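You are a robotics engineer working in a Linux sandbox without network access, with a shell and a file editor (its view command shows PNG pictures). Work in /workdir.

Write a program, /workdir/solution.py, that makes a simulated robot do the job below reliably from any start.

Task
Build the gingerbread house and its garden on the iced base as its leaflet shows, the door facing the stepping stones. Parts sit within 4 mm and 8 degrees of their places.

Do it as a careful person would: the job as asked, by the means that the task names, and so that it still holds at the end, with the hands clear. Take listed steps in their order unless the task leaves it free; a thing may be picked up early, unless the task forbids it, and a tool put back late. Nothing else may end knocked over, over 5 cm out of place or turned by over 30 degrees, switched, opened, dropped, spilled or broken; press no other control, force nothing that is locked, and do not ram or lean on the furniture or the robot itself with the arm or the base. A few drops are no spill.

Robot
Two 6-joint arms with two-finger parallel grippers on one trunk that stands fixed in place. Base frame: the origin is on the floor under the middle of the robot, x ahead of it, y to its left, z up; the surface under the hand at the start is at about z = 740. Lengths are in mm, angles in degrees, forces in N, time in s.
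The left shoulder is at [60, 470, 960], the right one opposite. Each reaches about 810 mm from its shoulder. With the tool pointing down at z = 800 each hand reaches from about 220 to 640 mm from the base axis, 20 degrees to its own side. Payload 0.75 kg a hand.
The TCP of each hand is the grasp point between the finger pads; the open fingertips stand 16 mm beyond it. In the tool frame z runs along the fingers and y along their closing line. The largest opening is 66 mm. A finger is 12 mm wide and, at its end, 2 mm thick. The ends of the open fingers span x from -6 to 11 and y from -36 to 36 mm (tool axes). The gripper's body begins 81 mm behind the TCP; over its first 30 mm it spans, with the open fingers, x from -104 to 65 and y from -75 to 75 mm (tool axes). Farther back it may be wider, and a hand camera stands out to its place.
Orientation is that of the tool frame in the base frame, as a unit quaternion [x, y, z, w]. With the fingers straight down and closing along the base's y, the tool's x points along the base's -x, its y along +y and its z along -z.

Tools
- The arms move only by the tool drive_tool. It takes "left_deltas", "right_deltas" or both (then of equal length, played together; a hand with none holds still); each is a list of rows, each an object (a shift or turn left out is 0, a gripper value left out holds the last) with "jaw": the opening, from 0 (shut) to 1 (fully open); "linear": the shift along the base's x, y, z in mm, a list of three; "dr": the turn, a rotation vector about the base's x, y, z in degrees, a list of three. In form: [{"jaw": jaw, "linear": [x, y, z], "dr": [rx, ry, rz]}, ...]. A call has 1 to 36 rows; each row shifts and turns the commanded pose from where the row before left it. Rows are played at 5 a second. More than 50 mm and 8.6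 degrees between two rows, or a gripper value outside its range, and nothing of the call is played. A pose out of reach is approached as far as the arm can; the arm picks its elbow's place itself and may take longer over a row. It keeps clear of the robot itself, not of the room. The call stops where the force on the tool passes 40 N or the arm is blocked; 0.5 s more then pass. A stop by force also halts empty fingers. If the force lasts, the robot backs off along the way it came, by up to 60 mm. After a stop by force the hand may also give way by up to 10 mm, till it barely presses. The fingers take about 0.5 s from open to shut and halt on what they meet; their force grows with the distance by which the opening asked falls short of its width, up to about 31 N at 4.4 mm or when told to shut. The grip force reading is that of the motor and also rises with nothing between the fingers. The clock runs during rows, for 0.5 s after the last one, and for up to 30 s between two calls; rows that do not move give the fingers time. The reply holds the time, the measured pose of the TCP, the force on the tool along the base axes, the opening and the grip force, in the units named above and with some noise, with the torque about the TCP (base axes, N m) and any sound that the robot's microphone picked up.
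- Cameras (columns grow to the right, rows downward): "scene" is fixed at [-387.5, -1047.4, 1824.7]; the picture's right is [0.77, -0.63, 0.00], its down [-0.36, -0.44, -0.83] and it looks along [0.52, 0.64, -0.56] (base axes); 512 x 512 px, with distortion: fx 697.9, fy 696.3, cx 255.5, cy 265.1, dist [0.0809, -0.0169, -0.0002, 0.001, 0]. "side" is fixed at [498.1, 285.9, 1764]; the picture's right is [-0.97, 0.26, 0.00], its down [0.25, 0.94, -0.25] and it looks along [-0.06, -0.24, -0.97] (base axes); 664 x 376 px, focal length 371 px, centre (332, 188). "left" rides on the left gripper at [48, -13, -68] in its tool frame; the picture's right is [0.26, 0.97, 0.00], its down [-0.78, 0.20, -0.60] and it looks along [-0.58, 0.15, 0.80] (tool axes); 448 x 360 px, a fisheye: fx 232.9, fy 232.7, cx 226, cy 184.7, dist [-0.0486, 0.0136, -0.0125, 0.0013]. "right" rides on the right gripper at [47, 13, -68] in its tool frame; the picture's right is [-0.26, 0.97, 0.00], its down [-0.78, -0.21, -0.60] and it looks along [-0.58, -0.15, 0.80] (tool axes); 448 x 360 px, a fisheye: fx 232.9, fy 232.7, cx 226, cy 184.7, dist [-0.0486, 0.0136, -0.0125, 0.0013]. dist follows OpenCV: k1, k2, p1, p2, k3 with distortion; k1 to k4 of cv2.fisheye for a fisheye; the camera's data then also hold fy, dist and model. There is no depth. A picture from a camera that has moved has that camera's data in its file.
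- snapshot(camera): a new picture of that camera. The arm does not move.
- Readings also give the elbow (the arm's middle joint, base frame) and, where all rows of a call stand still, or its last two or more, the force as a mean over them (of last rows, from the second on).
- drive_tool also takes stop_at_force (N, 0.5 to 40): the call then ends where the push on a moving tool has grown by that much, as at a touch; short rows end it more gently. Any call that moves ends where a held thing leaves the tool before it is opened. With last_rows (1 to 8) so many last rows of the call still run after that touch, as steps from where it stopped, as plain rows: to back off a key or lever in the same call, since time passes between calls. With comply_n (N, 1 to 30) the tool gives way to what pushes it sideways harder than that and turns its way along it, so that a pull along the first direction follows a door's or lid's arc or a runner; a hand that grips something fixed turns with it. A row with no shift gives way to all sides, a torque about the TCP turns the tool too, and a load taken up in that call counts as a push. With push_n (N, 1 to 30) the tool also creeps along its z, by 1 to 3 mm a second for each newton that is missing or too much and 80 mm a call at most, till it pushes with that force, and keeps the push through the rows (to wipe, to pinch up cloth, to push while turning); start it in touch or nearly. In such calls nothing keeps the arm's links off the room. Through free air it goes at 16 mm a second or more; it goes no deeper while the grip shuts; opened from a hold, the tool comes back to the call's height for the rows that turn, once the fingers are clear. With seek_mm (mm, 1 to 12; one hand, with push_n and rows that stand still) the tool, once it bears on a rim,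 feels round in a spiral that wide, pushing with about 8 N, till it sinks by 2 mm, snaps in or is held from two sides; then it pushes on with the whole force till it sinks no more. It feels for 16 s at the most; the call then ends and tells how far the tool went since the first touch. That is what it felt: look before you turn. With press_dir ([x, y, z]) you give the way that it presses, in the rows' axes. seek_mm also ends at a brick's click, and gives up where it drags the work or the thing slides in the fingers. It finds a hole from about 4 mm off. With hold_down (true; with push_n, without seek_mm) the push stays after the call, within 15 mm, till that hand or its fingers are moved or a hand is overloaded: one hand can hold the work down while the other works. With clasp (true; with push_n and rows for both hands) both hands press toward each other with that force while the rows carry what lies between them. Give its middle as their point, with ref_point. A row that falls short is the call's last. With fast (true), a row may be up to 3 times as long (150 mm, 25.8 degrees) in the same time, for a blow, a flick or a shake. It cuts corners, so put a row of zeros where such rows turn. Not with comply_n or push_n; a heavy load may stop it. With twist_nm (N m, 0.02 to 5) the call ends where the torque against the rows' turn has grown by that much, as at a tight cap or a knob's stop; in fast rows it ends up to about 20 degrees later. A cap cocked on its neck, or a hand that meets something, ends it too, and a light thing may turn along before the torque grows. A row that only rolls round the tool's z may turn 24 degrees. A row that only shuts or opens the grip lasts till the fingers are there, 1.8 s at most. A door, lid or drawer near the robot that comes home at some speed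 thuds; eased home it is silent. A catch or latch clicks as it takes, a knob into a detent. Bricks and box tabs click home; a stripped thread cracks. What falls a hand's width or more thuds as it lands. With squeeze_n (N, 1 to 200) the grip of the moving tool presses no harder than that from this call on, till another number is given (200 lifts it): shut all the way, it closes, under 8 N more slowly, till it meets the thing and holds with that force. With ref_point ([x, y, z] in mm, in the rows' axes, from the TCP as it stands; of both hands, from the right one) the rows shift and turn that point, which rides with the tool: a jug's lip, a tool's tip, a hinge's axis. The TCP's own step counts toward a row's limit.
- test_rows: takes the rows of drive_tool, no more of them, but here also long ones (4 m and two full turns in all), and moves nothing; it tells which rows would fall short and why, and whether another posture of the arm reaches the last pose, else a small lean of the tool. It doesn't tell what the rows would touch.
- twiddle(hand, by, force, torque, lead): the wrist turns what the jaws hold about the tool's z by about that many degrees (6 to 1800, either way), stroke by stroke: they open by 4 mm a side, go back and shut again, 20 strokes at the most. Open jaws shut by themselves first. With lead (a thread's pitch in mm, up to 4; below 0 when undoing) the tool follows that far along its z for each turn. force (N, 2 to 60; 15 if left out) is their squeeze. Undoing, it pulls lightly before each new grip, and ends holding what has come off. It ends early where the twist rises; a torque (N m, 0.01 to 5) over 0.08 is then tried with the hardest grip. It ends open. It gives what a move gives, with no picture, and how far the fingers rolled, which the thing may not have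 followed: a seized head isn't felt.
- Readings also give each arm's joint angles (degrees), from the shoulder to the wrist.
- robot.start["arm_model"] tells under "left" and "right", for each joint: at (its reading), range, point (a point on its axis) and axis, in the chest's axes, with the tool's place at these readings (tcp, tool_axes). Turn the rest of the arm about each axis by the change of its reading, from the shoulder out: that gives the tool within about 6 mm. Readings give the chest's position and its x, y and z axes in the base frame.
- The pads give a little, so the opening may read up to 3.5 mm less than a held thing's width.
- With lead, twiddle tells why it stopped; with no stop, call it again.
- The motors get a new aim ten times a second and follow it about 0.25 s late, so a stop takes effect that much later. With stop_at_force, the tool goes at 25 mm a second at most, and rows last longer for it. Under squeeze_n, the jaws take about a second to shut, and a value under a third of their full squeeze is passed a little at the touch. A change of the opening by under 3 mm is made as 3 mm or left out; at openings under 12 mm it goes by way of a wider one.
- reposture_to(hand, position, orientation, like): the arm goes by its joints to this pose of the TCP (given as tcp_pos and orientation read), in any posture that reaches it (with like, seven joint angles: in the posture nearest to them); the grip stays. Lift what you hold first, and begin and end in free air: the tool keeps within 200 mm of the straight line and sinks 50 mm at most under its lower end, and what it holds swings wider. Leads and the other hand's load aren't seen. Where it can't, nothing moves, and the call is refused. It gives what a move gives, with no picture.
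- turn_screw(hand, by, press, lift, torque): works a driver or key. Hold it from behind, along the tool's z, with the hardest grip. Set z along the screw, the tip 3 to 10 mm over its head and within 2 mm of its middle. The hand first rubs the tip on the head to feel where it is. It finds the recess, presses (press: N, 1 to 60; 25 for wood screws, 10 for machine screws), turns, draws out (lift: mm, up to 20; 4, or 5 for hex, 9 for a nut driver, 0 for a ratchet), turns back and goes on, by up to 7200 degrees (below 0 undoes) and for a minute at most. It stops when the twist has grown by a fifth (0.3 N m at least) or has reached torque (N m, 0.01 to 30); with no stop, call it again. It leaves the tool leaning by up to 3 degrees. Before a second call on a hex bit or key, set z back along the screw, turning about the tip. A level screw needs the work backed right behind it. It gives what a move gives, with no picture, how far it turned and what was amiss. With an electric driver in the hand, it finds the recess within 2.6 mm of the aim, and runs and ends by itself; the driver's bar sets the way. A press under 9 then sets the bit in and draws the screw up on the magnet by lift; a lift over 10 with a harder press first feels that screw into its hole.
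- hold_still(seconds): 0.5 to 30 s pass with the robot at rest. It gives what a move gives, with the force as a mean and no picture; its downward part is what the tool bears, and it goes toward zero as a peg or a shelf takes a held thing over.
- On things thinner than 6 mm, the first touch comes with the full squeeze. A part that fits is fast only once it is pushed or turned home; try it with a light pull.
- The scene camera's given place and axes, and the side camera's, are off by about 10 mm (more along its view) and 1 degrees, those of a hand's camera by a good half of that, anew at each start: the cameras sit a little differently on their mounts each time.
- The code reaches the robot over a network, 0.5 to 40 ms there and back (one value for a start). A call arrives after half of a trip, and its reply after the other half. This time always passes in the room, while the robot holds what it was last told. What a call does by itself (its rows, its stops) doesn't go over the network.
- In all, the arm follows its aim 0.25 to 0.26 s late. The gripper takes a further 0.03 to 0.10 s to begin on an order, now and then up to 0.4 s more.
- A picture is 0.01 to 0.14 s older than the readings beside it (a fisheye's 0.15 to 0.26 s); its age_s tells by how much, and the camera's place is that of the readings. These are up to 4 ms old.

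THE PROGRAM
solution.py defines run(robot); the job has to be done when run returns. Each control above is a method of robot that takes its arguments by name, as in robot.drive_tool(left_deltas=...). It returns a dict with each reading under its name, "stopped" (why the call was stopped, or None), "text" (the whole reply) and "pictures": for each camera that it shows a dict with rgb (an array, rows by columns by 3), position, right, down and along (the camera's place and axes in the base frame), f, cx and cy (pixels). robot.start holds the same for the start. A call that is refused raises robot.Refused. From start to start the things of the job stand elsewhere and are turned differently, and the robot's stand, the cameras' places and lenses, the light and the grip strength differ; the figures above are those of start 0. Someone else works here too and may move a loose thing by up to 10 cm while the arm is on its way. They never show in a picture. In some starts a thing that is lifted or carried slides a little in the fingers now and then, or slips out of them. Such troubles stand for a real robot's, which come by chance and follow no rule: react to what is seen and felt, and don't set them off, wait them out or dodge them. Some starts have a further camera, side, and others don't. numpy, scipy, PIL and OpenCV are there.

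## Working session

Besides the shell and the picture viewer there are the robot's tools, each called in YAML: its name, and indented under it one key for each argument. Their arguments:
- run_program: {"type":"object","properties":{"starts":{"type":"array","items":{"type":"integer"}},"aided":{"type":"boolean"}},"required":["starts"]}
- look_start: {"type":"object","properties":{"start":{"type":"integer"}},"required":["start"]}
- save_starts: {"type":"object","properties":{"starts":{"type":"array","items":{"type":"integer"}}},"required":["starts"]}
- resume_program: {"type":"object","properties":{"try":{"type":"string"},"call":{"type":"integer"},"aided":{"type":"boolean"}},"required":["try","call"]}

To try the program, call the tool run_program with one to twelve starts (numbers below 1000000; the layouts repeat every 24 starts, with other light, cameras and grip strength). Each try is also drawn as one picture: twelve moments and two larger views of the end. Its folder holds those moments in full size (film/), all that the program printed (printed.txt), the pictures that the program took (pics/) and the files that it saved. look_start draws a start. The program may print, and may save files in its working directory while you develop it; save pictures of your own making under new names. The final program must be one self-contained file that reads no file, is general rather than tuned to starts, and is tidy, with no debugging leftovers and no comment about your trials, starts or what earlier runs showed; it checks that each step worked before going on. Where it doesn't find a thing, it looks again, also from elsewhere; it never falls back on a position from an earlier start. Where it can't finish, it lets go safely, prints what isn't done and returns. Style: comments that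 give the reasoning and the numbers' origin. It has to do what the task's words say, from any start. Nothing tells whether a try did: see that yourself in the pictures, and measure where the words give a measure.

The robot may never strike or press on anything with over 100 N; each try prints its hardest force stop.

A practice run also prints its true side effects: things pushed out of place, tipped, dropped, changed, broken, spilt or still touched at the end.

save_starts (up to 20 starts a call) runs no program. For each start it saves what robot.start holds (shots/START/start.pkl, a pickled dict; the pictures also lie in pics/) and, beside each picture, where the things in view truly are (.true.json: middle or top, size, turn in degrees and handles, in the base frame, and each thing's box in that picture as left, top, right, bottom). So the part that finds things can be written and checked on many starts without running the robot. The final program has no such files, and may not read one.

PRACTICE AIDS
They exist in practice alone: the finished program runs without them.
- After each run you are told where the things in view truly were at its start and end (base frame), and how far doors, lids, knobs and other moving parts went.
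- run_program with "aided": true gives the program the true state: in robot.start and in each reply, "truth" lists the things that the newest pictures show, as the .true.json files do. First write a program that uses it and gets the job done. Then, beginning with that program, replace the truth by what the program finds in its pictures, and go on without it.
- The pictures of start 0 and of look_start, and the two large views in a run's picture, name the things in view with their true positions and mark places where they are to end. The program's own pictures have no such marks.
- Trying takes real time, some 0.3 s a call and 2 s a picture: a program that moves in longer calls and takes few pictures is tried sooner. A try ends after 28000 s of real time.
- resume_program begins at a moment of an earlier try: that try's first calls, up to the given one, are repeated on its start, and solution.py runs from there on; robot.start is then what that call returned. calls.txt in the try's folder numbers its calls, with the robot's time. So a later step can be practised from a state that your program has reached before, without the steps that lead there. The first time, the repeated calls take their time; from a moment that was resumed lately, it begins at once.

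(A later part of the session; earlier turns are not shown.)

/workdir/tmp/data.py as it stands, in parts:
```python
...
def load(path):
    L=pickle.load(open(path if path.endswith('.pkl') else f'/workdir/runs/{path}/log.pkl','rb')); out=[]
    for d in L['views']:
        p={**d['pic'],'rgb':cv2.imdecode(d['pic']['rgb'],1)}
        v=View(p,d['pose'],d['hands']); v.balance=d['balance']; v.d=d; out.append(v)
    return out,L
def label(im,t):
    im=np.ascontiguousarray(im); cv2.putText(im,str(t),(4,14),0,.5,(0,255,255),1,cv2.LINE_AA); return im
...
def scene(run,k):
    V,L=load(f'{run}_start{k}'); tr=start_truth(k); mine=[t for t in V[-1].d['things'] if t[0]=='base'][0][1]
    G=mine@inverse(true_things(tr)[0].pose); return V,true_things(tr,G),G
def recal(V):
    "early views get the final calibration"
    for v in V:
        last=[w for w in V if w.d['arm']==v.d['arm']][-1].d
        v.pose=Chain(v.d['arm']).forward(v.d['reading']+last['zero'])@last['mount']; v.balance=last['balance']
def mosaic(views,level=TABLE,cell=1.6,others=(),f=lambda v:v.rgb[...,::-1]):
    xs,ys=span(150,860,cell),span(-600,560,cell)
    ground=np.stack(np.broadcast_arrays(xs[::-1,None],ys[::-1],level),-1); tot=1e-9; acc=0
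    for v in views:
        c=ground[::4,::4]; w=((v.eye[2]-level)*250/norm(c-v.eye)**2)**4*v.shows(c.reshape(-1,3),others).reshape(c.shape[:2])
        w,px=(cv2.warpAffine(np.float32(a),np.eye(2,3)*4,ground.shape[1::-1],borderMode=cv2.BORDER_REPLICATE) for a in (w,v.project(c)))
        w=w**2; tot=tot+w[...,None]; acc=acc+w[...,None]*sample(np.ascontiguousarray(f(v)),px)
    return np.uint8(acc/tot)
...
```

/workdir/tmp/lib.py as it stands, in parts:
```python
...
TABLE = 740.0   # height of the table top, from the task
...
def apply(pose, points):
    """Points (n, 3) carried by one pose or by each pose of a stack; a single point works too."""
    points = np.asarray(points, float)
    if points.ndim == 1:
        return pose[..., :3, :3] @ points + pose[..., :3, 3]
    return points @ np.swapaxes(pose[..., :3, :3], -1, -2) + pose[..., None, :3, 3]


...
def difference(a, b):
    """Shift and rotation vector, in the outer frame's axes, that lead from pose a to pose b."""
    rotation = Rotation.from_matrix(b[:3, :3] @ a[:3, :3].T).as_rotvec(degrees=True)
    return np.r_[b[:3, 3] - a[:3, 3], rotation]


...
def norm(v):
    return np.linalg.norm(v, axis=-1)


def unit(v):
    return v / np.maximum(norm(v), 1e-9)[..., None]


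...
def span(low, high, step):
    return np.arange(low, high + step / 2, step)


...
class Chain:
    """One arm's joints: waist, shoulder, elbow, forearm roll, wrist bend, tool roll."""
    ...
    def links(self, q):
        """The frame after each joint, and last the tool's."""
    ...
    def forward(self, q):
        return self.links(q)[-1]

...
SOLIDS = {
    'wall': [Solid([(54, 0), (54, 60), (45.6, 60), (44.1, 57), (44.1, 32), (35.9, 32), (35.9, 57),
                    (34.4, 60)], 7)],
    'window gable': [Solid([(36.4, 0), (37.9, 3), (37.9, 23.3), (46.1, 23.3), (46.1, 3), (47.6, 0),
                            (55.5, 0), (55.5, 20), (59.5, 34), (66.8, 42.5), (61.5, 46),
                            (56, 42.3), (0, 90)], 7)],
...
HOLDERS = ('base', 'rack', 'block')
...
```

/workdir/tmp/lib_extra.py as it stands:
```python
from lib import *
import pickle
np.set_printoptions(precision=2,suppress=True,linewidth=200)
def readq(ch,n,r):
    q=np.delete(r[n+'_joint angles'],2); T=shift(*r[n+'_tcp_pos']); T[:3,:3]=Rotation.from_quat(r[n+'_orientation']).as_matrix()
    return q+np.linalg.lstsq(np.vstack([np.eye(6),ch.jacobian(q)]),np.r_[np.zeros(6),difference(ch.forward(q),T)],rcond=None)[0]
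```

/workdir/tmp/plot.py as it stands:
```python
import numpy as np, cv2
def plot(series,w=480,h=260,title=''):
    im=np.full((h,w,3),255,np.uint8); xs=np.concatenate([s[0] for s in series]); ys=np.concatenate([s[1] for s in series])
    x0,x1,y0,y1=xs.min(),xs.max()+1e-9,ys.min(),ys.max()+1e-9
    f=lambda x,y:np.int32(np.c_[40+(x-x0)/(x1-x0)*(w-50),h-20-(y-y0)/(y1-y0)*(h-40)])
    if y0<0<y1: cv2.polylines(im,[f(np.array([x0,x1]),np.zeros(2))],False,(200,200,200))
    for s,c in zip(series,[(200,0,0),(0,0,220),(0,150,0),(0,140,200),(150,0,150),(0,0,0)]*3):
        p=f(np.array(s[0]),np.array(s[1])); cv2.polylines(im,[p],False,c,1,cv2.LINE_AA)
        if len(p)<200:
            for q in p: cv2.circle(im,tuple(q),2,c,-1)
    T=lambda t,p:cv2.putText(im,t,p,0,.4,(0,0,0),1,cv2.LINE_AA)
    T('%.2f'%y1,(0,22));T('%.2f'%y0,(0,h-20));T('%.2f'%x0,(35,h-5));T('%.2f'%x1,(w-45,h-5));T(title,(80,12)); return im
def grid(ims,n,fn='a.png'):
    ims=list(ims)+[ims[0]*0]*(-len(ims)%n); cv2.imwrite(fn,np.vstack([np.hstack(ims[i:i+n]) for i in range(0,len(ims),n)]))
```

```bash
cd /workdir; cat src/i_survey.py; for f in dbg e15 ed data d5 ev fake; do echo "#### $f"; cat tmp/$f.py; done; cat build.py
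```

```text
# ---------------------------------------------------------------------------------------------
# Finding things
# ---------------------------------------------------------------------------------------------

class Surveyor(Bench):
    """The bench, with the means to find out what stands where."""
    # Points to look at so that the pictures cover all of the table that the arms can reach.
    LOOKOUTS = [(500, -40), (290, -40), (660, -130), (660, -360), (470, -230), (480, -420),
                (280, -330), (280, 180), (430, 290), (610, 270)]

    def __init__(self, robot):
        super().__init__(robot)
        self.calibration = Calibration(self.arms)

    def base_in(self, view):
        """The base's pose in one view, free in all six ways: the camera's own errors go in too."""
        others = self.standing(self.base) + [arm.load for arm in self.arms if arm.load]
        if self.base:
            fit = Fit('base', self.base.pose, [view], [4, 4, 3, 1, 1, 1.5], others)
            if fit.match > 0.75 and fit.count > 60:
                return fit
        fits = [Fit('base', pose, [view], [8, 8, 12, 4, 4, 2])
                for pose in sweep('base', flat(0, 0, 0), [view])]
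        fits = [fit for fit in fits if fit.match > 0.7 and fit.count > 90]
        return max(fits, key=lambda fit: fit.match * fit.count, default=None)

    def calibrate(self, rounds):
        """Look at the base from postures as unlike each other as may be."""
        for arm in self.arms:
            seen, lookouts = [], itertools.cycle([(520, -30), (480, 90), (520, -130), (360, 0)])

            def unlike(ways, q):
                apart = [norm((q - earlier) * [1.5, 1.5, 1, 1, 1, 0.5]) for earlier in seen]
                steep = angle_between(ways, Z)
                return np.maximum(steep - 35, 0) / 4 - (np.min(apart, 0) / 12 if seen else 0)

            fit = self.base
            for _ in range(rounds + 5):
                spot = np.r_[self.base.centre[:2] if fit else next(lookouts), TABLE + BASE_TOP + 1]
                view = self.look(spot, [arm], (215, 260) if fit else (300, 340), unlike)
                fit = self.base_in(view)
                if fit:
                    seen.append(arm.q)
                    self.place_base(self.calibration.add(arm, view, fit))
                    self.weigh_colours(arm, view, fit)
                if len(seen) == rounds:
                    break
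            else:
                raise Trouble('the iced base was not found')

    def weigh_colours(self, arm, view, fit):
        """The icing is white: it tells the camera's colour cast."""
        x, y = grid(span(-120, 120, 12), span(-84, 84, 12))
        points = apply(fit.pose, np.c_[x, y, 0 * x + BASE_TOP])
        pixels = view.project(points[view.shows(points, self.standing(self.base))])
        rgb = sample(view.rgb, pixels[None])[0]
        rgb = rgb[(rgb.max(1) < 250) & (rgb[:, 2] > np.median(rgb[:, 2]) - 15)]
        if len(rgb) > 20:
            self.balance[arm] = (self.balance[arm] + np.median(rgb[:, 1:2] / rgb, axis=0)) / 2

    def place_base(self, pose):
        if not self.base:
            self.base = Thing('base', pose)
            self.things.append(self.base)
        for thing in self.things:
            if thing.seat is not None:
                thing.pose = pose @ thing.seat
        self.base.pose = pose

    def fit(self, kind, guess, views, but=(), loose=1.0):
        """Fit a thing that rests on something: it slides and turns more than it tips or rises."""
        pivot, spread = shift(*Thing(kind, guess).centre), [3, 3, 1, 1.5, 1.5, 3]
        if kind in PLATES and guess[2, 2] > 0.9:   # in a slot
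            pivot, spread = guess, [3, 1, 0.7, 3, 1, 1.5]
        elif kind == 'lollipop':
            pivot, spread = shift(*guess[:3, 3]), [3, 3, 2, 6, 6, 6]
        elif kind not in RESTS:
            spread = [3, 3, 0.2, 0.03, 0.03, 2]
        others = [thing for thing in self.things if thing not in but]
        return Fit(kind, guess, views, loose * np.array(spread), others, pivot)

    def survey(self):
        """Find the kit's holders and all its parts."""
        views = self.overview()
        guesses = flat(*grid(span(730, 930, 4), span(-150, 250, 4)), 0)   # it faces the robot
        self.add('leaflet', guesses[[agreements('leaflet', guesses, views, 3).argmax()]], views)
        rough = sweep('rack', flat(0, 0, 0), views, self.things, 1)[0]
        inward = rough[:3, 0] * -np.sign(rough[0, 0])
        views += [self.look(rough[:3, 3] - depth * inward + 50 * Z, distances=(200, 240, 280),
                            wish=from_side(Z + lean * inward, 0.2))
                  for depth, lean in ((-100, 0.6), (-60, -0.4), (20, 0.6), (100, 0.6))]
        # One slot looks like the next, so only the rack's ends tell where its middle is.
        self.rack = self.add('rack', rough @ shift(span(-82, 82, 41)), views[-4:])
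        self.far_end, self.left_end = np.inf, self.rack.centre[1] + 125
        self.add('block', sweep('block', flat(0, 0, 0), views, self.things, 3,
                                self.resting_on(False, 30)), views)
        missing = [kind for kind, _ in sum(LEAFLET, [])]
        for fit in self.racked(PLATES, views):
            if fit.thing.kind in missing and self.vacant(fit.thing):
                missing.remove(fit.thing.kind)
                self.things.append(fit.thing)
        for kind in sorted(missing, key=lambda kind: kind == 'stem'):   # the faintest comes last
            self.things.append(Thing(kind, self.search(kind, views)))
        self.floor = TABLE

    def overview(self):
        return [self.look([*spot, TABLE + 20], distances=(260, 300, 340)) for spot in self.LOOKOUTS]

    def add(self, kind, guesses, views):
        fits = [self.fit(kind, guess, views) for guess in guesses]
        if not fits or max(fit.match for fit in fits) < 0.25:
            raise Trouble(f'the {kind} was not found')
        self.things.append(max(fits, key=lambda fit: fit.match).thing)
        return self.things[-1]

    def resting_on(self, holder, margin=4.0):
        """Tells where something can lie: on the bare table, or else on a holder's bare top."""
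        def allowed(ground):
            low, high = (ground * [1, 1, 0] + (TABLE + height) * Z for height in (3, 24))
            if holder:
                taken = [t.distance(high, margin) < margin for t in self.things if t.kind in RESTS]
                return ~np.any(taken, axis=0) & np.any(
                    [t.distance(low, 0.1) <= 0 for t in self.things if t.kind in HOLDERS], axis=0)
            return np.all([t.distance(low, margin) >= margin for t in self.things]
                          + [ground[..., 1] < self.left_end], axis=0)
        return allowed

    def racked(self, kinds, views):
        """Fits of plates that stand in the rack's slots, best first."""
        views, fits = sorted(views, key=lambda view: norm(view.eye - self.rack.centre))[:5], []
        for kind, slot in itertools.product(kinds, RACK_SLOTS):
            room = 100 - SOLIDS[kind][0].size[0]
            places, leans = grid(span(-room, room, 2.5), (-6, 0, 6))
            poses = self.rack.pose @ flat(slot, places, 90, 5) @ turn(0, leans)
            scores = agreements(kind, poses, views, 2)
            while scores.max() > 12:
                best = scores.argmax()
                scores[np.abs(places - places[best]) < (105 - room) * 1.2] = 0
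                fits.append(self.fit(kind, poses[best], views))
        # A third of the samples find some edge by chance; what counts is how many more do.
        return sorted((fit for fit in fits if fit.match > 0.35),
                      key=lambda fit: (0.35 - fit.match) * fit.count)

    def lying(self, kind, views):
        """Batches of poses at which a part may lie, the likeliest ways of lying first."""
        for holder in (True, False) if kind in ('cap', 'candy stick') else (False, True):
            level, allowed = TABLE + 19 * holder, self.resting_on(holder)
            for rest in RESTS[kind]:
                yield sweep(kind, raised(rest, level), views, self.things, 4, allowed)
            if kind == 'lollipop':   # over an edge or leaning in the block's hole: go by its ball
                for height, lean in [(BALL_RADIUS, 75)] + [(30, 25)] * holder:
                    for ball in sweep(kind, shift(z=level + height), views, self.things, 1,
                                      allowed):
                        yield ball @ turn(2, span(0, 340, 20)) @ turn(0, lean)

    def search(self, kind, views):
        """The pose of a part of this kind that is not among the known things."""
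        def nearest(spot):
            return [view for view in sorted(views, key=lambda view: norm(view.eye - spot))
                    if view.shows(spot[None])[0]][:3]

        batches = ([self.fit(kind, guess, nearest(Thing(kind, guess).centre)) for guess in batch]
                   for batch in self.lying(kind, views))
        for fits in itertools.chain([self.racked([kind], views)] if kind in PLATES else [], batches):
            fits = [fit for fit in fits if fit.match > 0.3 and self.vacant(fit.thing)]
            for fit in sorted(fits, key=lambda fit: -fit.match)[:2]:
                fit = self.confirm(fit)
                if fit:
                    return fit.pose
        raise Trouble(f'a {kind} was not found')

    def vacant(self, part):
        """Whether a part can be there without passing through a known one."""
        points = apply(part.pose, PART_BALLS[part.kind][:, :3])
        return all((thing.distance(points) < 2.0).mean() < 0.2 for thing in self.things
                   if thing.kind not in HOLDERS)

    def confirm(self, fit):
        """Bear a fit out by a close look."""
        try:
            view = self.look(fit.thing.centre)
        except Trouble:
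            return None
        fit = self.fit(fit.thing.kind, fit.pose, [view] + fit.views[:1])
        return fit if fit.match > 0.45 else None
#### dbg


# ---- development only ----
import pickle, time, traceback, os
np.set_printoptions(precision=2,suppress=True,linewidth=170)
NOTE=open('note.txt','w'); T0=time.time(); VIEWS=[]; MOVES=[]; NOW={'t':0,'calls':0,'wait':0}
def say(*a): print('[%4.0f %4.0f %3d]'%(time.time()-T0,NOW['t'],len(VIEWS)),*a,file=NOTE,flush=True)
class Spy:
    def __init__(s,r): s.r=r; s.start=r.start; s.Refused=r.Refused
    def __getattr__(s,n):
        def f(**kw):
            t=time.time(); r=getattr(s.r,n)(**kw); NOW['wait']+=time.time()-t; NOW['calls']+=1; NOW['t']=r.get('t',NOW['t']); NOW['last']=r
            if r.get('stopped'): say('STOP',r['stopped'])
            return r
        return f
def wrap_method(cls,name):
    def deco(g):
        f=getattr(cls,name); setattr(cls,name,lambda s,*a,**k:g(f,s,*a,**k))
    return deco
@wrap_method(Bench,'snap')
def _(f,s,arm):
    v=f(s,arm); v.index=len(VIEWS); r=NOW['last']; p=r['pictures'][arm.name]
    VIEWS.append(dict(pic={**p,'rgb':cv2.imencode('.png',p['rgb'])[1]},pose=v.pose,hands=v.hands,balance=v.balance,arm=arm.name,reading=arm.reading,zero=arm.zero,mount=arm.mount,truth=r.get('truth'),
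        things=[(t.kind,t.pose.copy(),t.seat is not None,any(a.load is t for a in s.arms)) for t in s.things],call=NOW['calls'],t=NOW['t']))
    return v
@wrap_method(Arm,'follow')
def _(f,s,path,*a,**k):
    q0=s.q; f(s,path,*a,**k); MOVES.append((s.name,q0,path[-1],s.q,s.trim.copy(),np.diff(np.vstack([q0,path]),axis=0)[-1],len(path)))
def finish():
    pickle.dump(dict(views=VIEWS,moves=MOVES),open('log.pkl','wb')); say('end; waited %.0f cpu %.0f calls %d'%(NOW['wait'],time.process_time(),NOW['calls']))
#### e15
def run(robot):
    b=Surveyor(Spy(robot))
    @wrap_method(Surveyor,'confirm')
    def _(f,s,fit):
        r=f(s,fit); say('confirm',fit.thing.kind,fit.thing.centre,round(fit.match,2),r and round(r.match,2)); return r
    @wrap_method(Surveyor,'search')
    def _(f,s,kind,views):
        try: return f(s,kind,views)
        except Trouble: say('MISSING',kind); return shift()
    try:
        for arm in sorted(b.arms,key=lambda a:-abs(a.pose[1,3])): b.travel(arm,arm.home,shoo=False)
        b.calibrate(4)
        say('calibrated'); b.survey(); say('surveyed')
        for t in b.things: say(t.kind,t.centre,round(yaw_of(t.pose)))
        b.snap(b.arms[0])
    except Exception: say(traceback.format_exc())
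    finish()
#### ed
def sub(p,a,b,n=1):
    p='/workdir/src/'+p; s=open(p).read(); assert a in s,(p,a); open(p,'w').write(s.replace(a,b) if n==0 else s.replace(a,b,n))
def between(p,a,b,new):
    "replace from the start of a up to the start of b (b=None: to the end)"
    p='/workdir/src/'+p; s=open(p).read(); i=s.index(a); j=len(s) if b is None else s.index(b,i+1); open(p,'w').write(s[:i]+new+s[j:])
#### data
from vt1 import *
def load(path):
    L=pickle.load(open(path if path.endswith('.pkl') else f'/workdir/runs/{path}/log.pkl','rb')); out=[]
    for d in L['views']:
        p={**d['pic'],'rgb':cv2.imdecode(d['pic']['rgb'],1)}
        v=View(p,d['pose'],d['hands']); v.balance=d['balance']; v.d=d; out.append(v)
    return out,L
def label(im,t):
    im=np.ascontiguousarray(im); cv2.putText(im,str(t),(4,14),0,.5,(0,255,255),1,cv2.LINE_AA); return im
def bgr(v): return np.uint8(v.rgb[...,::-1])
NAMES={'iced base':'base','side wall':'wall','footed tree half':'footed tree','pointed tree half':'pointed tree','door gable':'door gable','window gable':'window gable','chocolate fence':'fence','lollipop':'lollipop','roof panel':'roof'}
def true_things(tr,G=np.eye(4)):
    out=[]
    for t in tr:
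        k=NAMES[t['name']]; th=Thing(k,np.eye(4)); th.raw=t
        th.pose=G@flat(*t['centre'][:2],t['yaw'],t['centre'][2])@shift(*-th.middle); out.append(th)
    return out
def start_truth(k):
    import glob
    best={}
    for f in glob.glob(f'/workdir/shots/{k%24}/pics/*.true.json'):
        T=json.load(open(f))['things']
        if len(T)>len(best): best=T
    return best
def scene(run,k):
    V,L=load(f'{run}_start{k}'); tr=start_truth(k); mine=[t for t in V[-1].d['things'] if t[0]=='base'][0][1]
    G=mine@inverse(true_things(tr)[0].pose); return V,true_things(tr,G),G
def recal(V):
    "early views get the final calibration"
    for v in V:
        last=[w for w in V if w.d['arm']==v.d['arm']][-1].d
        v.pose=Chain(v.d['arm']).forward(v.d['reading']+last['zero'])@last['mount']; v.balance=last['balance']
def mosaic(views,level=TABLE,cell=1.6,others=(),f=lambda v:v.rgb[...,::-1]):
    xs,ys=span(150,860,cell),span(-600,560,cell)
    ground=np.stack(np.broadcast_arrays(xs[::-1,None],ys[::-1],level),-1); tot=1e-9; acc=0
    for v in views:
        c=ground[::4,::4]; w=((v.eye[2]-level)*250/norm(c-v.eye)**2)**4*v.shows(c.reshape(-1,3),others).reshape(c.shape[:2])
        w,px=(cv2.warpAffine(np.float32(a),np.eye(2,3)*4,ground.shape[1::-1],borderMode=cv2.BORDER_REPLICATE) for a in (w,v.project(c)))
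        w=w**2; tot=tot+w[...,None]; acc=acc+w[...,None]*sample(np.ascontiguousarray(f(v)),px)
    return np.uint8(acc/tot)
STEM={k:(860-2*(y-356*(k//3)),560-2*(x-581*(k%3))) for k,(x,y) in enumerate([(441,189),(883,237),(1419,286),(406,459),(1010,438),(1560,603),(285,986),(1045,823),(1614,964),(452,1331),(1016,1172),(1578,1318)])}
def zoom(v,im,P,r=20,k=4):
    p=v.project(np.array([P],float))[0]; return cv2.resize(cv2.getRectSubPix(im,(2*r,2*r),(float(p[0]),float(p[1]))),None,fx=k,fy=k,interpolation=cv2.INTER_NEAREST)
#### d5
from data import *
import sys
class Off(Surveyor):
    def __init__(s,V,base):
        s.V=V; s.things=[base]; s.base=base; s.rack=None; s.arms=[]; s.n=0
    def look(s,spot,**k):
        s.n+=1
        if s.n<=10: return s.V[-11+s.n]
        W=[v for v in sorted(s.V,key=lambda v:norm(v.eye-spot)) if v.shows(np.array([spot]))[0]]
        if not W: raise Trouble
        return W[0]
    def confirm(s,fit):
        r=Surveyor.confirm(s,fit)
        if not r: print('[no %s %.0f,%.0f %.2f]'%(fit.thing.kind[:4],*fit.pose[:2,3],fit.match),end='')
        else: print('%s %.0f'%(fit.thing.kind[:4],100*r.match),end='|')
        return r
    def search(s,kind,views):
        try: return Surveyor.search(s,kind,views)
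        except Trouble: print('MISSING',kind,end=' | '); return shift(0,0,0)
for k in map(int,sys.argv[1:]):
    V,T,G=scene('020',k); recal(V); t0=time.time(); b=Off(V,T[0]); print(k,end=': '); b.survey()
    for th in b.things:
        c=th.centre; d=norm(c[:2]-STEM[k]) if th.kind=='stem' else min([norm((t.centre-c)) for t in T if t.kind==th.kind],default=0)
        if d>10: print(' OFF',th.kind,round(d),end='')
    w=sorted([t for t in T if t.kind=='wall'],key=lambda t:t.pose[0,3])[0]
    print('  block',b.things[3].pose[:2,3].round(),(b.rack.centre-w.centre)[:2].round(),round(time.time()-t0))
#### ev
from data import *
import sys
run=sys.argv[1]
for k in map(int,sys.argv[2:]):
    try: V,T,G=scene(run,k)
    except Exception as e: print(k,'-'); continue
    th=[Thing(a,b) for a,b,_,_ in V[-1].d['things']]; out=''; D=[]
    for t in th:
        d=min([(norm(u.centre-t.centre),i) for i,u in enumerate(T) if t.kind==u.kind],default=(0,0))
        if d[0]>8: out+=' OFF %s %d'%(t.kind,d[0])
        elif t.kind=='roof': D.append((t.centre-T[d[1]].centre)[2])
    N=open(f'../runs/{run}_start{k}/note.txt').read().split('\n')
    c=[l.split('confirm ')[1].split() for l in N if 'confirm' in l]
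    print(k,len(th),out,np.array(D),' '.join(x[0][:4]+':'+x[-1][-2:] for x in c),[l[-20:] for l in N if 'MISS' in l or 'Trouble' in l])
#### fake
# kinematic stand-in: checks only that the code runs
import pickle,sys,numpy as np,os
os.chdir('/workdir/tmp'); sys.path.insert(0,'/workdir')
import solution as S
class R:
    class Refused(Exception): pass
    def __init__(s,k):
        s.start=pickle.load(open(f'/workdir/shots/{k}/start.pkl','rb')); s.r=dict(s.start); s.T={n:S.Arm(s,n).pose for n in('left','right')}
    def out(s,n):
        T=s.T[n]; s.r.update({n+'_tcp_pos':T[:3,3],n+'_orientation':S.Rotation.from_matrix(T[:3,:3]).as_quat(),n+'_joint angles':np.insert(S.Chain(n).solve(T),2,0),'stopped':None}); return dict(s.r)
    def reposture_to(s,hand,**k): return s.out(hand)
    def drive_tool(s,**k):
        for n in s.T:
            if n+'_deltas' in k:
                for row in k[n+'_deltas']: s.T[n]=S.moved(s.T[n],np.r_[row['linear'],row['dr']])
                return s.out(n)
    def snapshot(s,camera): return {'pictures':s.start['pictures']}
S.run(R(int(sys.argv[1])))
import glob,sys
parts=sorted(glob.glob('/workdir/src/*.py'))
src=''.join(open(p).read() for p in parts)
open('/workdir/tmp/lib.py','w').write(src)
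if len(sys.argv)>1:
    extra=''.join(open(f).read() for f in sys.argv[1:] if f!='final')
    open('/workdir/solution.py','w').write(src+extra)
```

View /workdir/start0/pics/000_side.png

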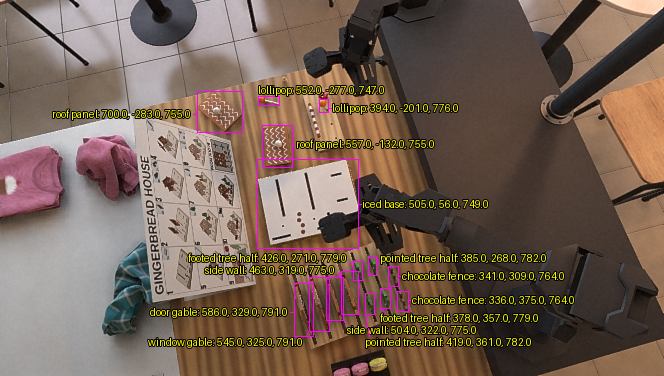

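```bash
cd /workdir; cat tmp/e11.py; echo ------; cat tmp/e12.py; echo -----; cat tmp/st1.py; cat tmp/vt1.py; ls runs | tail -30; ls runs/021_start13
```

```text
def run(robot):
    arms={n:A(robot,n) for n in('left','right')}; Lf,Rt=arms.values()
    park=lambda a:shift(300,-300*a.sign,1000)@aim(35*a.sign)
    for a in arms.values(): a.sync(park(a))
    arms['left'].sync(shift(520,150,900)@aim(-35,10,30)); arms['right'].sync(shift(430,-200,900)@aim(35,0,-60))
    LOG=[]
    def both(ds,tag):
        kw={}
        for n,a in arms.items():
            o=[moved(a.order,d) for d in np.cumsum(np.array(ds,float),0)]; kw[n+'_deltas']=a.rows(o); a.order=o[-1]
        r=robot.drive_tool(**kw)
        for n,a in arms.items(): a.read(r)
        LOG.append((tag,r['t'],{n:dict(q=a.q,qc=a.solve(a.order),e=difference(a.order,a.forward(a.q)),f=r[n+'_contact_force'],mf=r.get(n+'_mean force'),tq=r[n+'_wrist_torque'],z=a.order[2,3],J=a.jacobian(a.q)) for n,a in arms.items()}))
    still=[[0,0,0]]*4
    robot.hold_still(seconds=30); robot.hold_still(seconds=30)
    for i in range(10): both(still,'rest')
    for st in (.01,.3,1):
        for i in range(16): both([[0,0,st*(-1)**i]]+still,('alt',st))
    for i in range(20): both([[0,0,-.1]]+still,('z',.1))
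    for i in range(20): both([[0,.1,0]]+still,('y',.1))
    for i in range(10): both(still,'rest')
    pickle.dump(LOG,open('log.pkl','wb'))
    for a in arms.values(): a.joint(park(a))
    # clearance between hands
    for lt,lroll,rt,rroll,sep in ((45,0,45,0,30),(45,180,45,180,30),(55,0,55,0,30),(55,180,55,180,30),(70,0,70,0,20),(35,0,35,0,80),(35,180,35,180,80),(45,0,45,90,30)):
        TL=shift(360,sep/2,900)@aim(-90,lt,lroll); TR=shift(360,-sep/2,900)@aim(90,rt,rroll)
        TL=TL@turn(2,0); 
        say(lt,lroll,rt,rroll,sep,Lf.slack(TL),Rt.slack(TR))
        if min(Lf.slack(TL),Rt.slack(TR))<-8: continue
        try:
            Lf.sync(TL); Rt.sync(moved(TR,[0,-150,0]))
            r=robot.test_rows(right_deltas=[{'linear':[0,5,0]}]*34); say(r['text'][:600])
        except robot.Refused as e: say('refused',e)
        Rt.sync(park(Rt)); Lf.sync(park(Lf))
    # dragging
    def drag(a,p,yaw,d,tilt=0):
        T=shift(*p)@aim(yaw,tilt)@shift(0,0,-15.5)
        a.joint(raised(T,60),0); a.joint(raised(T,15),0)
        for i in range(3): a.slide([difference(a.pose,raised(T,12))[:3]*.8,[0,0,0]])
        say('above',difference(a.pose,T))
        a.slide([[0,0,-3]]*9); say('in',difference(a.pose,T),a.last[a.n+'_contact_force'])
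        for i in range(4):
            a.slide([np.array(d)/32]*8); say('drag',difference(T,a.pose),a.last[a.n+'_contact_force'])
        a.slide([[0,0,10]]*8)
    drag(Lf,(498,56,758),-90,(-160,0,0))
    drag(Lf,(422.5,316,756),-86,(-70,-5,0))
------
def run(robot):
    arms={n:A(robot,n) for n in('left','right')}; Lf,Rt=arms.values()
    park=lambda a:shift(300,-300*a.sign,1000)@aim(35*a.sign)
    for a in arms.values(): a.sync(park(a))
    B=hand_balls(20); pics=[]
    def gap(a,b):
        p,q=apply(a,B[:,:3]),apply(b,B[:,:3]); return (norm(p[:,None]-q)-B[:,3]-B[:,None,3]).min()
    for lt,lroll,rt,rroll in ((45,0,45,0),(45,180,45,180),(55,0,55,180),(70,0,70,0),(35,180,35,180),(45,0,45,90),(20,0,85,0)):
        TL=shift(360,0,920)@aim(-90,lt,lroll); TR=shift(360,0,920)@aim(90,rt,rroll)
        say(lt,lroll,rt,rroll,Lf.slack(TL),Rt.slack(TR))
        try:
            Lf.sync(TL); Rt.sync(moved(TR,[0,-150,0])); Lf.play([Lf.order],20); Rt.play([Rt.order],20)
            for i in range(30):
                g=gap(Lf.pose,Rt.pose); 
                if g<4: break
                Rt.slide([[0,min(max(g*.5,3),25),0]]); 
                if g<40: say('  sep %.0f gap %.0f'%(Lf.pose[1,3]-Rt.pose[1,3],gap(Lf.pose,Rt.pose)),difference(Rt.forward(Rt.q),Rt.order)[:3],Rt.last['stopped'])
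                if Rt.last['stopped']: break
            pics.append([robot.snapshot(camera=c)['pictures'][c]['rgb'] for c in('left','side')])
            Rt.slide([[0,-25,0]]*6)
        except robot.Refused as e: say('refused',e)
        Rt.sync(park(Rt)); Lf.sync(park(Lf))
    pickle.dump(pics,open('log.pkl','wb'))
-----
from lib import *
import json,time
np.set_printoptions(precision=1,suppress=True,linewidth=200)
CH={n:Chain(n) for n in('left','right')}
def clear(tools,gap,obs):
    B=hand_balls(gap); P=apply(tools,B[:,:3]); c=(P[...,2]-B[:,3]).min(-1)
    for k,T in obs: c=np.minimum(c,(distance_to(k,T,P)-B[:,3]).min(-1))
    return c
def grasps(kind):
    pad=shift(-TIP_X,0,-9)
    if kind in PLATES:
        zs={'wall':[48],'window gable':[74],'door gable':[74],'footed tree':[30],'pointed tree':[52],'fence':[26]}[kind]
        z,t,f=grid(zs,span(-55,55,5),[0,180]); return shift(0,0,z)@aim(0,t,f)@pad,14
    if kind=='roof':
        b,t,f=grid(span(0,345,15),span(0,50,10),[0,180]); return shift(0,0,17)@aim(b,t,f)@shift(-TIP_X,0,-11),26
    if kind=='candy stick':
        t,f=grid(span(-50,50,5),[0,180]); return turn(0,-90)@aim(90,t,f)@shift(-TIP_X,0,-13),16
    h={'lollipop':BALL,'stem':22,'cap':5}[kind]; ts=span(30,50,5) if kind=='lollipop' else span(0,45,5)
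    b,t,f=grid(span(0,345,15),ts,[0,180]); return shift(0,0,h)@aim(b,t,f)@shift(-TIP_X,0,-11),{'lollipop':29,'stem':24,'cap':34}[kind]
obs=[('base',np.eye(4))]; TG=[]
for step in LEAFLET:
    for i,(k,T) in enumerate(step):
        g,gap=grasps(k); o=obs+[s for j,s in enumerate(step) if j<i]; c=clear(T@g,gap,o); good=c>(0 if k=='candy stick' else 3)
        tl=angle_between((T@g)[:,:3,2],-Z); TG.append((k,(T@g)[good],tl[good]))
        print(k,T[:3,3],good.sum(),'/',len(g),'best',c.max().round(1), (np.round(np.degrees(np.arcsin((T@g)[good][:,0,2]))).tolist()[::1] if k in('fence',) else ''))
    obs+=step
def feas(B,arms,maxtilt=90):
    out=[]
    for k,t,tl in TG:
        t=t[tl<=maxtilt+.1] if k not in('lollipop','roof') else t
        m=[]
        for n in ('left','right'):
            W=B[:,None]@t; m.append((np.minimum(CH[n].slack(W),CH[n].slack(raised(W,35)))>0).any(1))
        out.append(m[0]|m[1] if arms=='any' else m[0] if k in PLATES else m[1])
    return np.array(out)
if __name__=='__main__':
  xs,ys=span(270,600,30),span(240,-300,-30)[:0]; ys=np.arange(240,-301,-30.)
  for arms in('fixed','any'):
    rows=[]
    for yaw in(0,90,180,-90):
        x,y=grid(xs[::-1],ys); f=feas(flat(x,y,yaw,TABLE),arms,40); miss=(~f).sum(0).reshape(len(xs),len(ys))
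        rows.append([''.join('#' if m==0 else str(min(m,9)) for m in r) for r in miss])
    print(arms,'yaw 0,90,180,-90; y 240..-300')
    for i,x in enumerate(xs[::-1]): print(int(x),'  '.join(r[i] for r in rows))
from lib_extra import *
import time, json
from plot import grid as tile
def draw(view,things,others=(),k=1,hands=False):
    im=cv2.resize(np.uint8(view.rgb[...,::-1]),None,fx=k,fy=k,interpolation=cv2.INTER_CUBIC)
    if hands:
        for b in view.hands:
            p=view.project(b[None,:3])[0]; r=233*np.arcsin(min(1,b[3]/norm(b[:3]-view.eye))); cv2.circle(im,tuple(np.int32((p+.5)*k)),int(r*k),(255,120,0),1)
    for t in things:
        for c in EDGES[t.kind]:
            tr=Trace(view,c,t,t.pose,[o for o in others if o is not t])
            if not len(tr.pixels): continue
            off,sure=tr.offsets(1.5)
            for p,o,s in zip(tr.pixels,off,sure): cv2.circle(im,tuple(np.int32(((p+.5)*k-.5)*8)),4*k,(0,255,0) if s>.3 and abs(o)<1 else (255,0,255),-1,cv2.LINE_AA,3)
    return im
def campose(p):
    C=shift(*p['position']); C[:3,:3]=Rotation.from_matrix(np.array([p['right'],p['down'],p['along']]).T).as_matrix(); return C
if __name__=='__main__':
    log=pickle.load(open('../runs/005_start9/log.pkl','rb')); ims=[]
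    for l in log[::6]:
        n=l['hand']; ch=Chain(n); T=ch.forward(readq(ch,n,l['read'])); B=hand_balls(l['read'][n+'_finger_gap'])[:2*len(FINGER)]
        v=View(l['pic'],campose(l['pic']),np.c_[apply(T,B[:,:3]),B[:,3]])
        t0=time.time(); P=sweep('base',flat(0,0,0),[v],count=1); t1=time.time()
        f=Fit('base',P[0],[v],[8,8,12,4,4,2]); t2=time.time()
        print(n,P[0][:2,3],round(yaw_of(P[0])),f.step,f.count,round(f.match,2),f.doubt,round(t1-t0,2),round(t2-t1,2))
        ims.append(draw(v,[Thing('base',f.pose)],hands=len(ims)%4==0))
    tile(ims,4)
017_start0
018_start0
018_start1
018_start2
018_start3
019_start0
020_start0
020_start1
020_start10
020_start11
020_start2
020_start3
020_start4
020_start5
020_start6
020_start7
020_start8
020_start9
021_start12
021_start13
021_start14
021_start15
021_start16
021_start17
021_start18
021_start19
021_start20
021_start21
021_start22
021_start23
calls.txt
film
film.png
log.pkl
note.txt
pics
printed.txt
solution.py
```

```bash
cd /workdir/tmp; cat > m7.py <<'E'
from data import *
import glob
M=[]
for f in glob.glob('../runs/02[01]_start*/log.pkl'): M+=pickle.load(open(f,'rb'))['moves']
print(len(M))
np.set_printoptions(precision=2,suppress=True,linewidth=170)
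E=np.array([m[3]-m[2] for m in M]); S=np.sign(np.array([m[5] for m in M])); Q=np.array([m[2] for m in M])
print('mean',E.mean(0),'sd',E.std(0))
for j in range(6):
    lev=[]
    for m in M:
        fr=Chain(m[0]).links(m[2]); lev.append([norm(fr[-1][:2,3]+3*fr[4][:2,3]-4*fr[k][:2,3])/4 for k in (1,2)]+[norm(fr[-1][:2,3]-fr[4][:2,3])])
    lev=np.array(lev)
    A=np.c_[np.ones(len(M)),S[:,j],lev/100]; c=np.linalg.lstsq(A,E[:,j],rcond=None)[0]; print(j,c,(E[:,j]-A@c).std())
D=np.array([difference(Chain(m[0]).forward(m[2]),Chain(m[0]).forward(m[3])) for m in M]); print(D.mean(0),D.std(0))
E
python3 m7.py
```

```text
619
mean [ 0.01  0.07 -0.01 -0.01  0.03  0.02] sd [0.14 0.37 0.44 0.2  0.29 0.24]
0 [ 0.16 -0.05  0.02 -0.09 -0.02] 0.1328051130747951
1 [-0.09 -0.29  0.19 -0.27  0.06] 0.2771606400421586
2 [ 0.26 -0.08 -0.06 -0.01  0.08] 0.43540201282043434
3 [ 0.38 -0.05  0.03 -0.16 -0.03] 0.19550204869570753
4 [-0.79  0.02  0.02  0.24  0.03] 0.2830243736722099
5 [ 0.04  0.01 -0.01  0.    0.  ] 0.23559371585018812
[-0.23  0.01 -0.76  0.    0.08 -0.  ] [0.96 0.95 2.94 0.22 0.22 0.15]
```

```bash
cd /workdir/tmp; cat > m7.py <<'E'
from data import *
import glob
M=[];K=[]
for i,f in enumerate(sorted(glob.glob('../runs/02[01]_start*/log.pkl'))):
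    m=pickle.load(open(f,'rb'))['moves']; M+=m; K+=[2*i+(x[0]=='left') for x in m]
K=np.array(K)
np.set_printoptions(precision=2,suppress=True,linewidth=170)
E=np.array([m[3]-m[2] for m in M]); St=np.array([m[5] for m in M]); Q=np.array([m[2] for m in M]); Tot=np.array([m[2]-m[1] for m in M])
F=[]
for m in M:
    c=Chain(m[0]); fr=c.links(m[2]); r=unit((fr[3][:3,3]-c.shoulder)*[1,1,0])
    F.append([(fr[2][:3,3]-fr[1][:3,3])@r,(fr[4][:3,3]-fr[2][:3,3])@r,(fr[-1][:3,3]-fr[4][:3,3])@r,(fr[-1][:3,3]-fr[4][:3,3])@np.cross(Z,r)*c.sign,fr[-1][:3,0]@r*100])
F=np.array(F)/100
for j in range(6):
    A=np.c_[np.ones(len(M)),np.tanh(St[:,j]/.08),np.tanh(St[:,j]/.4),np.tanh(Tot[:,j]/3),St[:,j],F]; c=np.linalg.lstsq(A,E[:,j],rcond=None)[0]; r=E[:,j]-A@c
    g=np.array([r[K==k].mean() for k in K]); print(j,c,round(r.std(),2),'per arm',round(g.std(),2),round((r-g).std(),2))
E
python3 m7.py; cat ../runs/016_start0/note.txt 2>/dev/null | head -60
```

```text
0 [ 0.05 -0.16  0.28 -0.   -0.2   0.03 -0.03 -0.02 -0.   -0.02] 0.13 per arm 0.05 0.12
1 [ 0.17 -0.49  0.42 -0.02 -0.23  0.22 -0.17  0.04  0.01 -0.01] 0.27 per arm 0.09 0.26
2 [ 0.55 -0.09 -0.01 -0.02  0.05 -0.04 -0.17 -0.06  0.02  0.03] 0.44 per arm 0.15 0.41
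3 [-0.24  0.1  -0.3  -0.    0.22 -0.    0.07 -0.   -0.17 -0.02] 0.17 per arm 0.05 0.16
4 [-0.26  0.07 -0.14  0.03  0.12  0.04  0.06  0.17  0.02 -0.09] 0.28 per arm 0.09 0.26
5 [ 0.23  0.08  0.05 -0.08 -0.07  0.01 -0.08 -0.01  0.03 -0.01] 0.23 per arm 0.07 0.22
45 0 45 0 30 21.469335728027303 21.469335728027303
every row is in reach
45 180 45 180 30 21.469335728027303 21.469335728027303
every row is in reach
55 0 55 0 30 22.43468632827622 22.43468632827622
every row is in reach
55 180 55 180 30 22.43468632827622 22.43468632827622
every row is in reach
70 0 70 0 20 30.9920885856844 30.9920885856844
every row is in reach
35 0 35 0 80 26.077560573965776 26.077560573965776
every row is in reach
35 180 35 180 80 26.077560573965776 26.077560573965776
every row is in reach
45 0 45 90 30 21.469335728027303 21.469335728027303
every row is in reach
above [ 2.06 -3.4  -7.67 -0.73 -0.7  -0.02]
in [ 2.22 -2.93  2.48 -0.66 -0.39  0.06] [9.4, -8.6, 2.1]
drag [-24.67  16.98  -1.72   0.8   -0.54   2.35] [17.6, -10.1, 1.2]
drag [-57.28  21.88  -1.75   1.36  -0.72   3.15] [15.2, -8.2, 0.3]
drag [-94.28  20.86  -2.12   1.6   -0.82   3.58] [15.2, -7.5, 1.2]
drag [-135.16   17.08   -1.97    2.05   -0.73    4.02] [11.5, -6.3, -1.2]
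above [  1.77  -0.69 -11.73  -0.11  -0.17   0.1 ]
in [ 1.14 -0.55  8.07 -0.24 -0.31 -0.36] [-11.8, 5.0, 19.6]
drag [-2.18  0.24 -8.01 -0.36 -1.79  0.48] [15.2, -2.7, 3.8]
drag [-17.63  -0.17  -7.7   -0.31  -2.     0.81] [15.7, -2.1, 5.2]
drag [-35.28  -1.68  -7.92  -0.25  -1.75   1.38] [13.5, -0.7, 6.5]
drag [-52.3   -5.77  -7.87  -0.23  -1.87   1.25] [13.0, -1.9, 6.8]
```

```bash
cd /workdir/tmp; cat >> m7.py <<'E'
print()
for j in (1,2,4):
    A=np.c_[np.ones(len(M)),np.tanh(St/.1),St[:,1:3],F,np.array([m[6] for m in M])/10]; c=np.linalg.lstsq(A,E[:,j],rcond=None)[0]; r=E[:,j]-A@c
    print(j,c,round(r.std(),2)); print(np.histogram(r,span(-1.4,1.4,.2))[0])
print(np.corrcoef(E.T))
o=np.argsort(St[:,2]); 
for ch in np.array_split(o,12): print(St[ch,2].mean().round(2),E[ch,2].mean().round(2),E[ch,2].std().round(2))
o=np.argsort(St[:,1]); 
for ch in np.array_split(o,12): print(St[ch,1].mean().round(2),E[ch,1].mean().round(2),E[ch,1].std().round(2))
D=np.array([difference(Chain(m[0]).forward(m[2]),Chain(m[0]).forward(m[3])) for m in M])
for k in (0,1,10,11): print(D[K==k][:,2])
E
python3 m7.py | tail -45
```

```text
2 [ 0.55 -0.09 -0.01 -0.02  0.05 -0.04 -0.17 -0.06  0.02  0.03] 0.44 per arm 0.15 0.41
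3 [-0.24  0.1  -0.3  -0.    0.22 -0.    0.07 -0.   -0.17 -0.02] 0.17 per arm 0.05 0.16
4 [-0.26  0.07 -0.14  0.03  0.12  0.04  0.06  0.17  0.02 -0.09] 0.28 per arm 0.09 0.26
5 [ 0.23  0.08  0.05 -0.08 -0.07  0.01 -0.08 -0.01  0.03 -0.01] 0.23 per arm 0.07 0.22

1 [ 0.31 -0.01 -0.37 -0.   -0.05  0.02 -0.    0.22  0.08  0.21 -0.2   0.04  0.04 -0.01 -0.03] 0.27
[  1   1   0   5  23  91 203 185  71  24   6   4   3   1]
2 [ 0.43  0.   -0.04 -0.12  0.05 -0.03 -0.    0.2   0.13 -0.03 -0.12 -0.07 -0.02  0.06 -0.05] 0.43
[  3   5   7  14  24  75 163 168  86  37  19   4   5   1]
4 [-0.35 -0.    0.06  0.02 -0.01  0.04 -0.   -0.01 -0.04 -0.    0.12  0.15  0.01 -0.07  0.  ] 0.27
[  0   0   2   6  23  75 212 195  76  18   5   2   2   1]
[[ 1.   -0.    0.04 -0.28  0.01  0.52]
 [-0.    1.   -0.55  0.03  0.16  0.03]
 [ 0.04 -0.55  1.   -0.05 -0.77  0.13]
 [-0.28  0.03 -0.05  1.   -0.01 -0.56]
 [ 0.01  0.16 -0.77 -0.01  1.   -0.11]
 [ 0.52  0.03  0.13 -0.56 -0.11  1.  ]]
-1.24 -0.06 0.63
-0.89 -0.02 0.64
-0.64 0.18 0.21
-0.47 0.07 0.55
-0.28 0.04 0.5
-0.05 -0.03 0.57
0.26 -0.1 0.48
0.52 0.03 0.27
0.71 -0.03 0.24
0.86 -0.08 0.18
1.07 -0.05 0.3
1.33 -0.08 0.22
-0.83 0.21 0.33
-0.66 0.14 0.29
-0.54 0.2 0.26
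-0.39 0.33 0.28
-0.26 0.42 0.28
-0.04 0.3 0.42
0.14 -0.16 0.29
0.27 -0.08 0.27
0.41 -0.09 0.36
0.55 -0.09 0.35
0.7 -0.17 0.23
0.87 -0.13 0.31
[-0.78  1.44  0.9   3.71 -9.2  -6.15 -4.34 -4.31 -3.42 -9.02 -4.38 -3.75 -1.18]
[ 0.69  0.57 -0.61 -1.52  0.81 -5.73  1.01  1.48 -1.02 -1.12]
[ 0.11  1.53  5.47  1.05 -0.05 -6.51 -8.59  1.64  3.3  -1.16 -2.18  0.92]
[ 1.11  0.16 -1.07  0.12 -4.91  0.75  3.56 -0.94 -0.42  0.02]
```

```bash
cd /workdir/tmp; cat plot.py; cat > d8.py <<'E'
from data import *
ims=[]
for k in (12,15,18,19,21,22):
    V,T,G=scene('021',k); recal(V); im=mosaic(V[8:18],TABLE+15,2.0)
    for kind,P,_,_ in V[-1].d['things']:
        if kind in HOLDERS:
            s=SOLIDS[kind][0].size; c=apply(P,np.array([[1,1,0],[1,-1,0],[-1,-1,0],[-1,1,0]])*s)
            cv2.polylines(im,[np.int32(np.c_[(560-c[:,1])/2,(860-c[:,0])/2])],True,(255,0,255),1)
    ims.append(label(im,k))
tile(ims,3)
E
python3 d8.py; ls -t *.png | head -3
```

```text
import numpy as np, cv2
def plot(series,w=480,h=260,title=''):
    im=np.full((h,w,3),255,np.uint8); xs=np.concatenate([s[0] for s in series]); ys=np.concatenate([s[1] for s in series])
    x0,x1,y0,y1=xs.min(),xs.max()+1e-9,ys.min(),ys.max()+1e-9
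    f=lambda x,y:np.int32(np.c_[40+(x-x0)/(x1-x0)*(w-50),h-20-(y-y0)/(y1-y0)*(h-40)])
    if y0<0<y1: cv2.polylines(im,[f(np.array([x0,x1]),np.zeros(2))],False,(200,200,200))
    for s,c in zip(series,[(200,0,0),(0,0,220),(0,150,0),(0,140,200),(150,0,150),(0,0,0)]*3):
        p=f(np.array(s[0]),np.array(s[1])); cv2.polylines(im,[p],False,c,1,cv2.LINE_AA)
        if len(p)<200:
            for q in p: cv2.circle(im,tuple(q),2,c,-1)
    T=lambda t,p:cv2.putText(im,t,p,0,.4,(0,0,0),1,cv2.LINE_AA)
    T('%.2f'%y1,(0,22));T('%.2f'%y0,(0,h-20));T('%.2f'%x0,(35,h-5));T('%.2f'%x1,(w-45,h-5));T(title,(80,12)); return im
def grid(ims,n,fn='a.png'):
    ims=list(ims)+[ims[0]*0]*(-len(ims)%n); cv2.imwrite(fn,np.vstack([np.hstack(ims[i:i+n]) for i in range(0,len(ims),n)]))
a.png
b.png
all1.png
```

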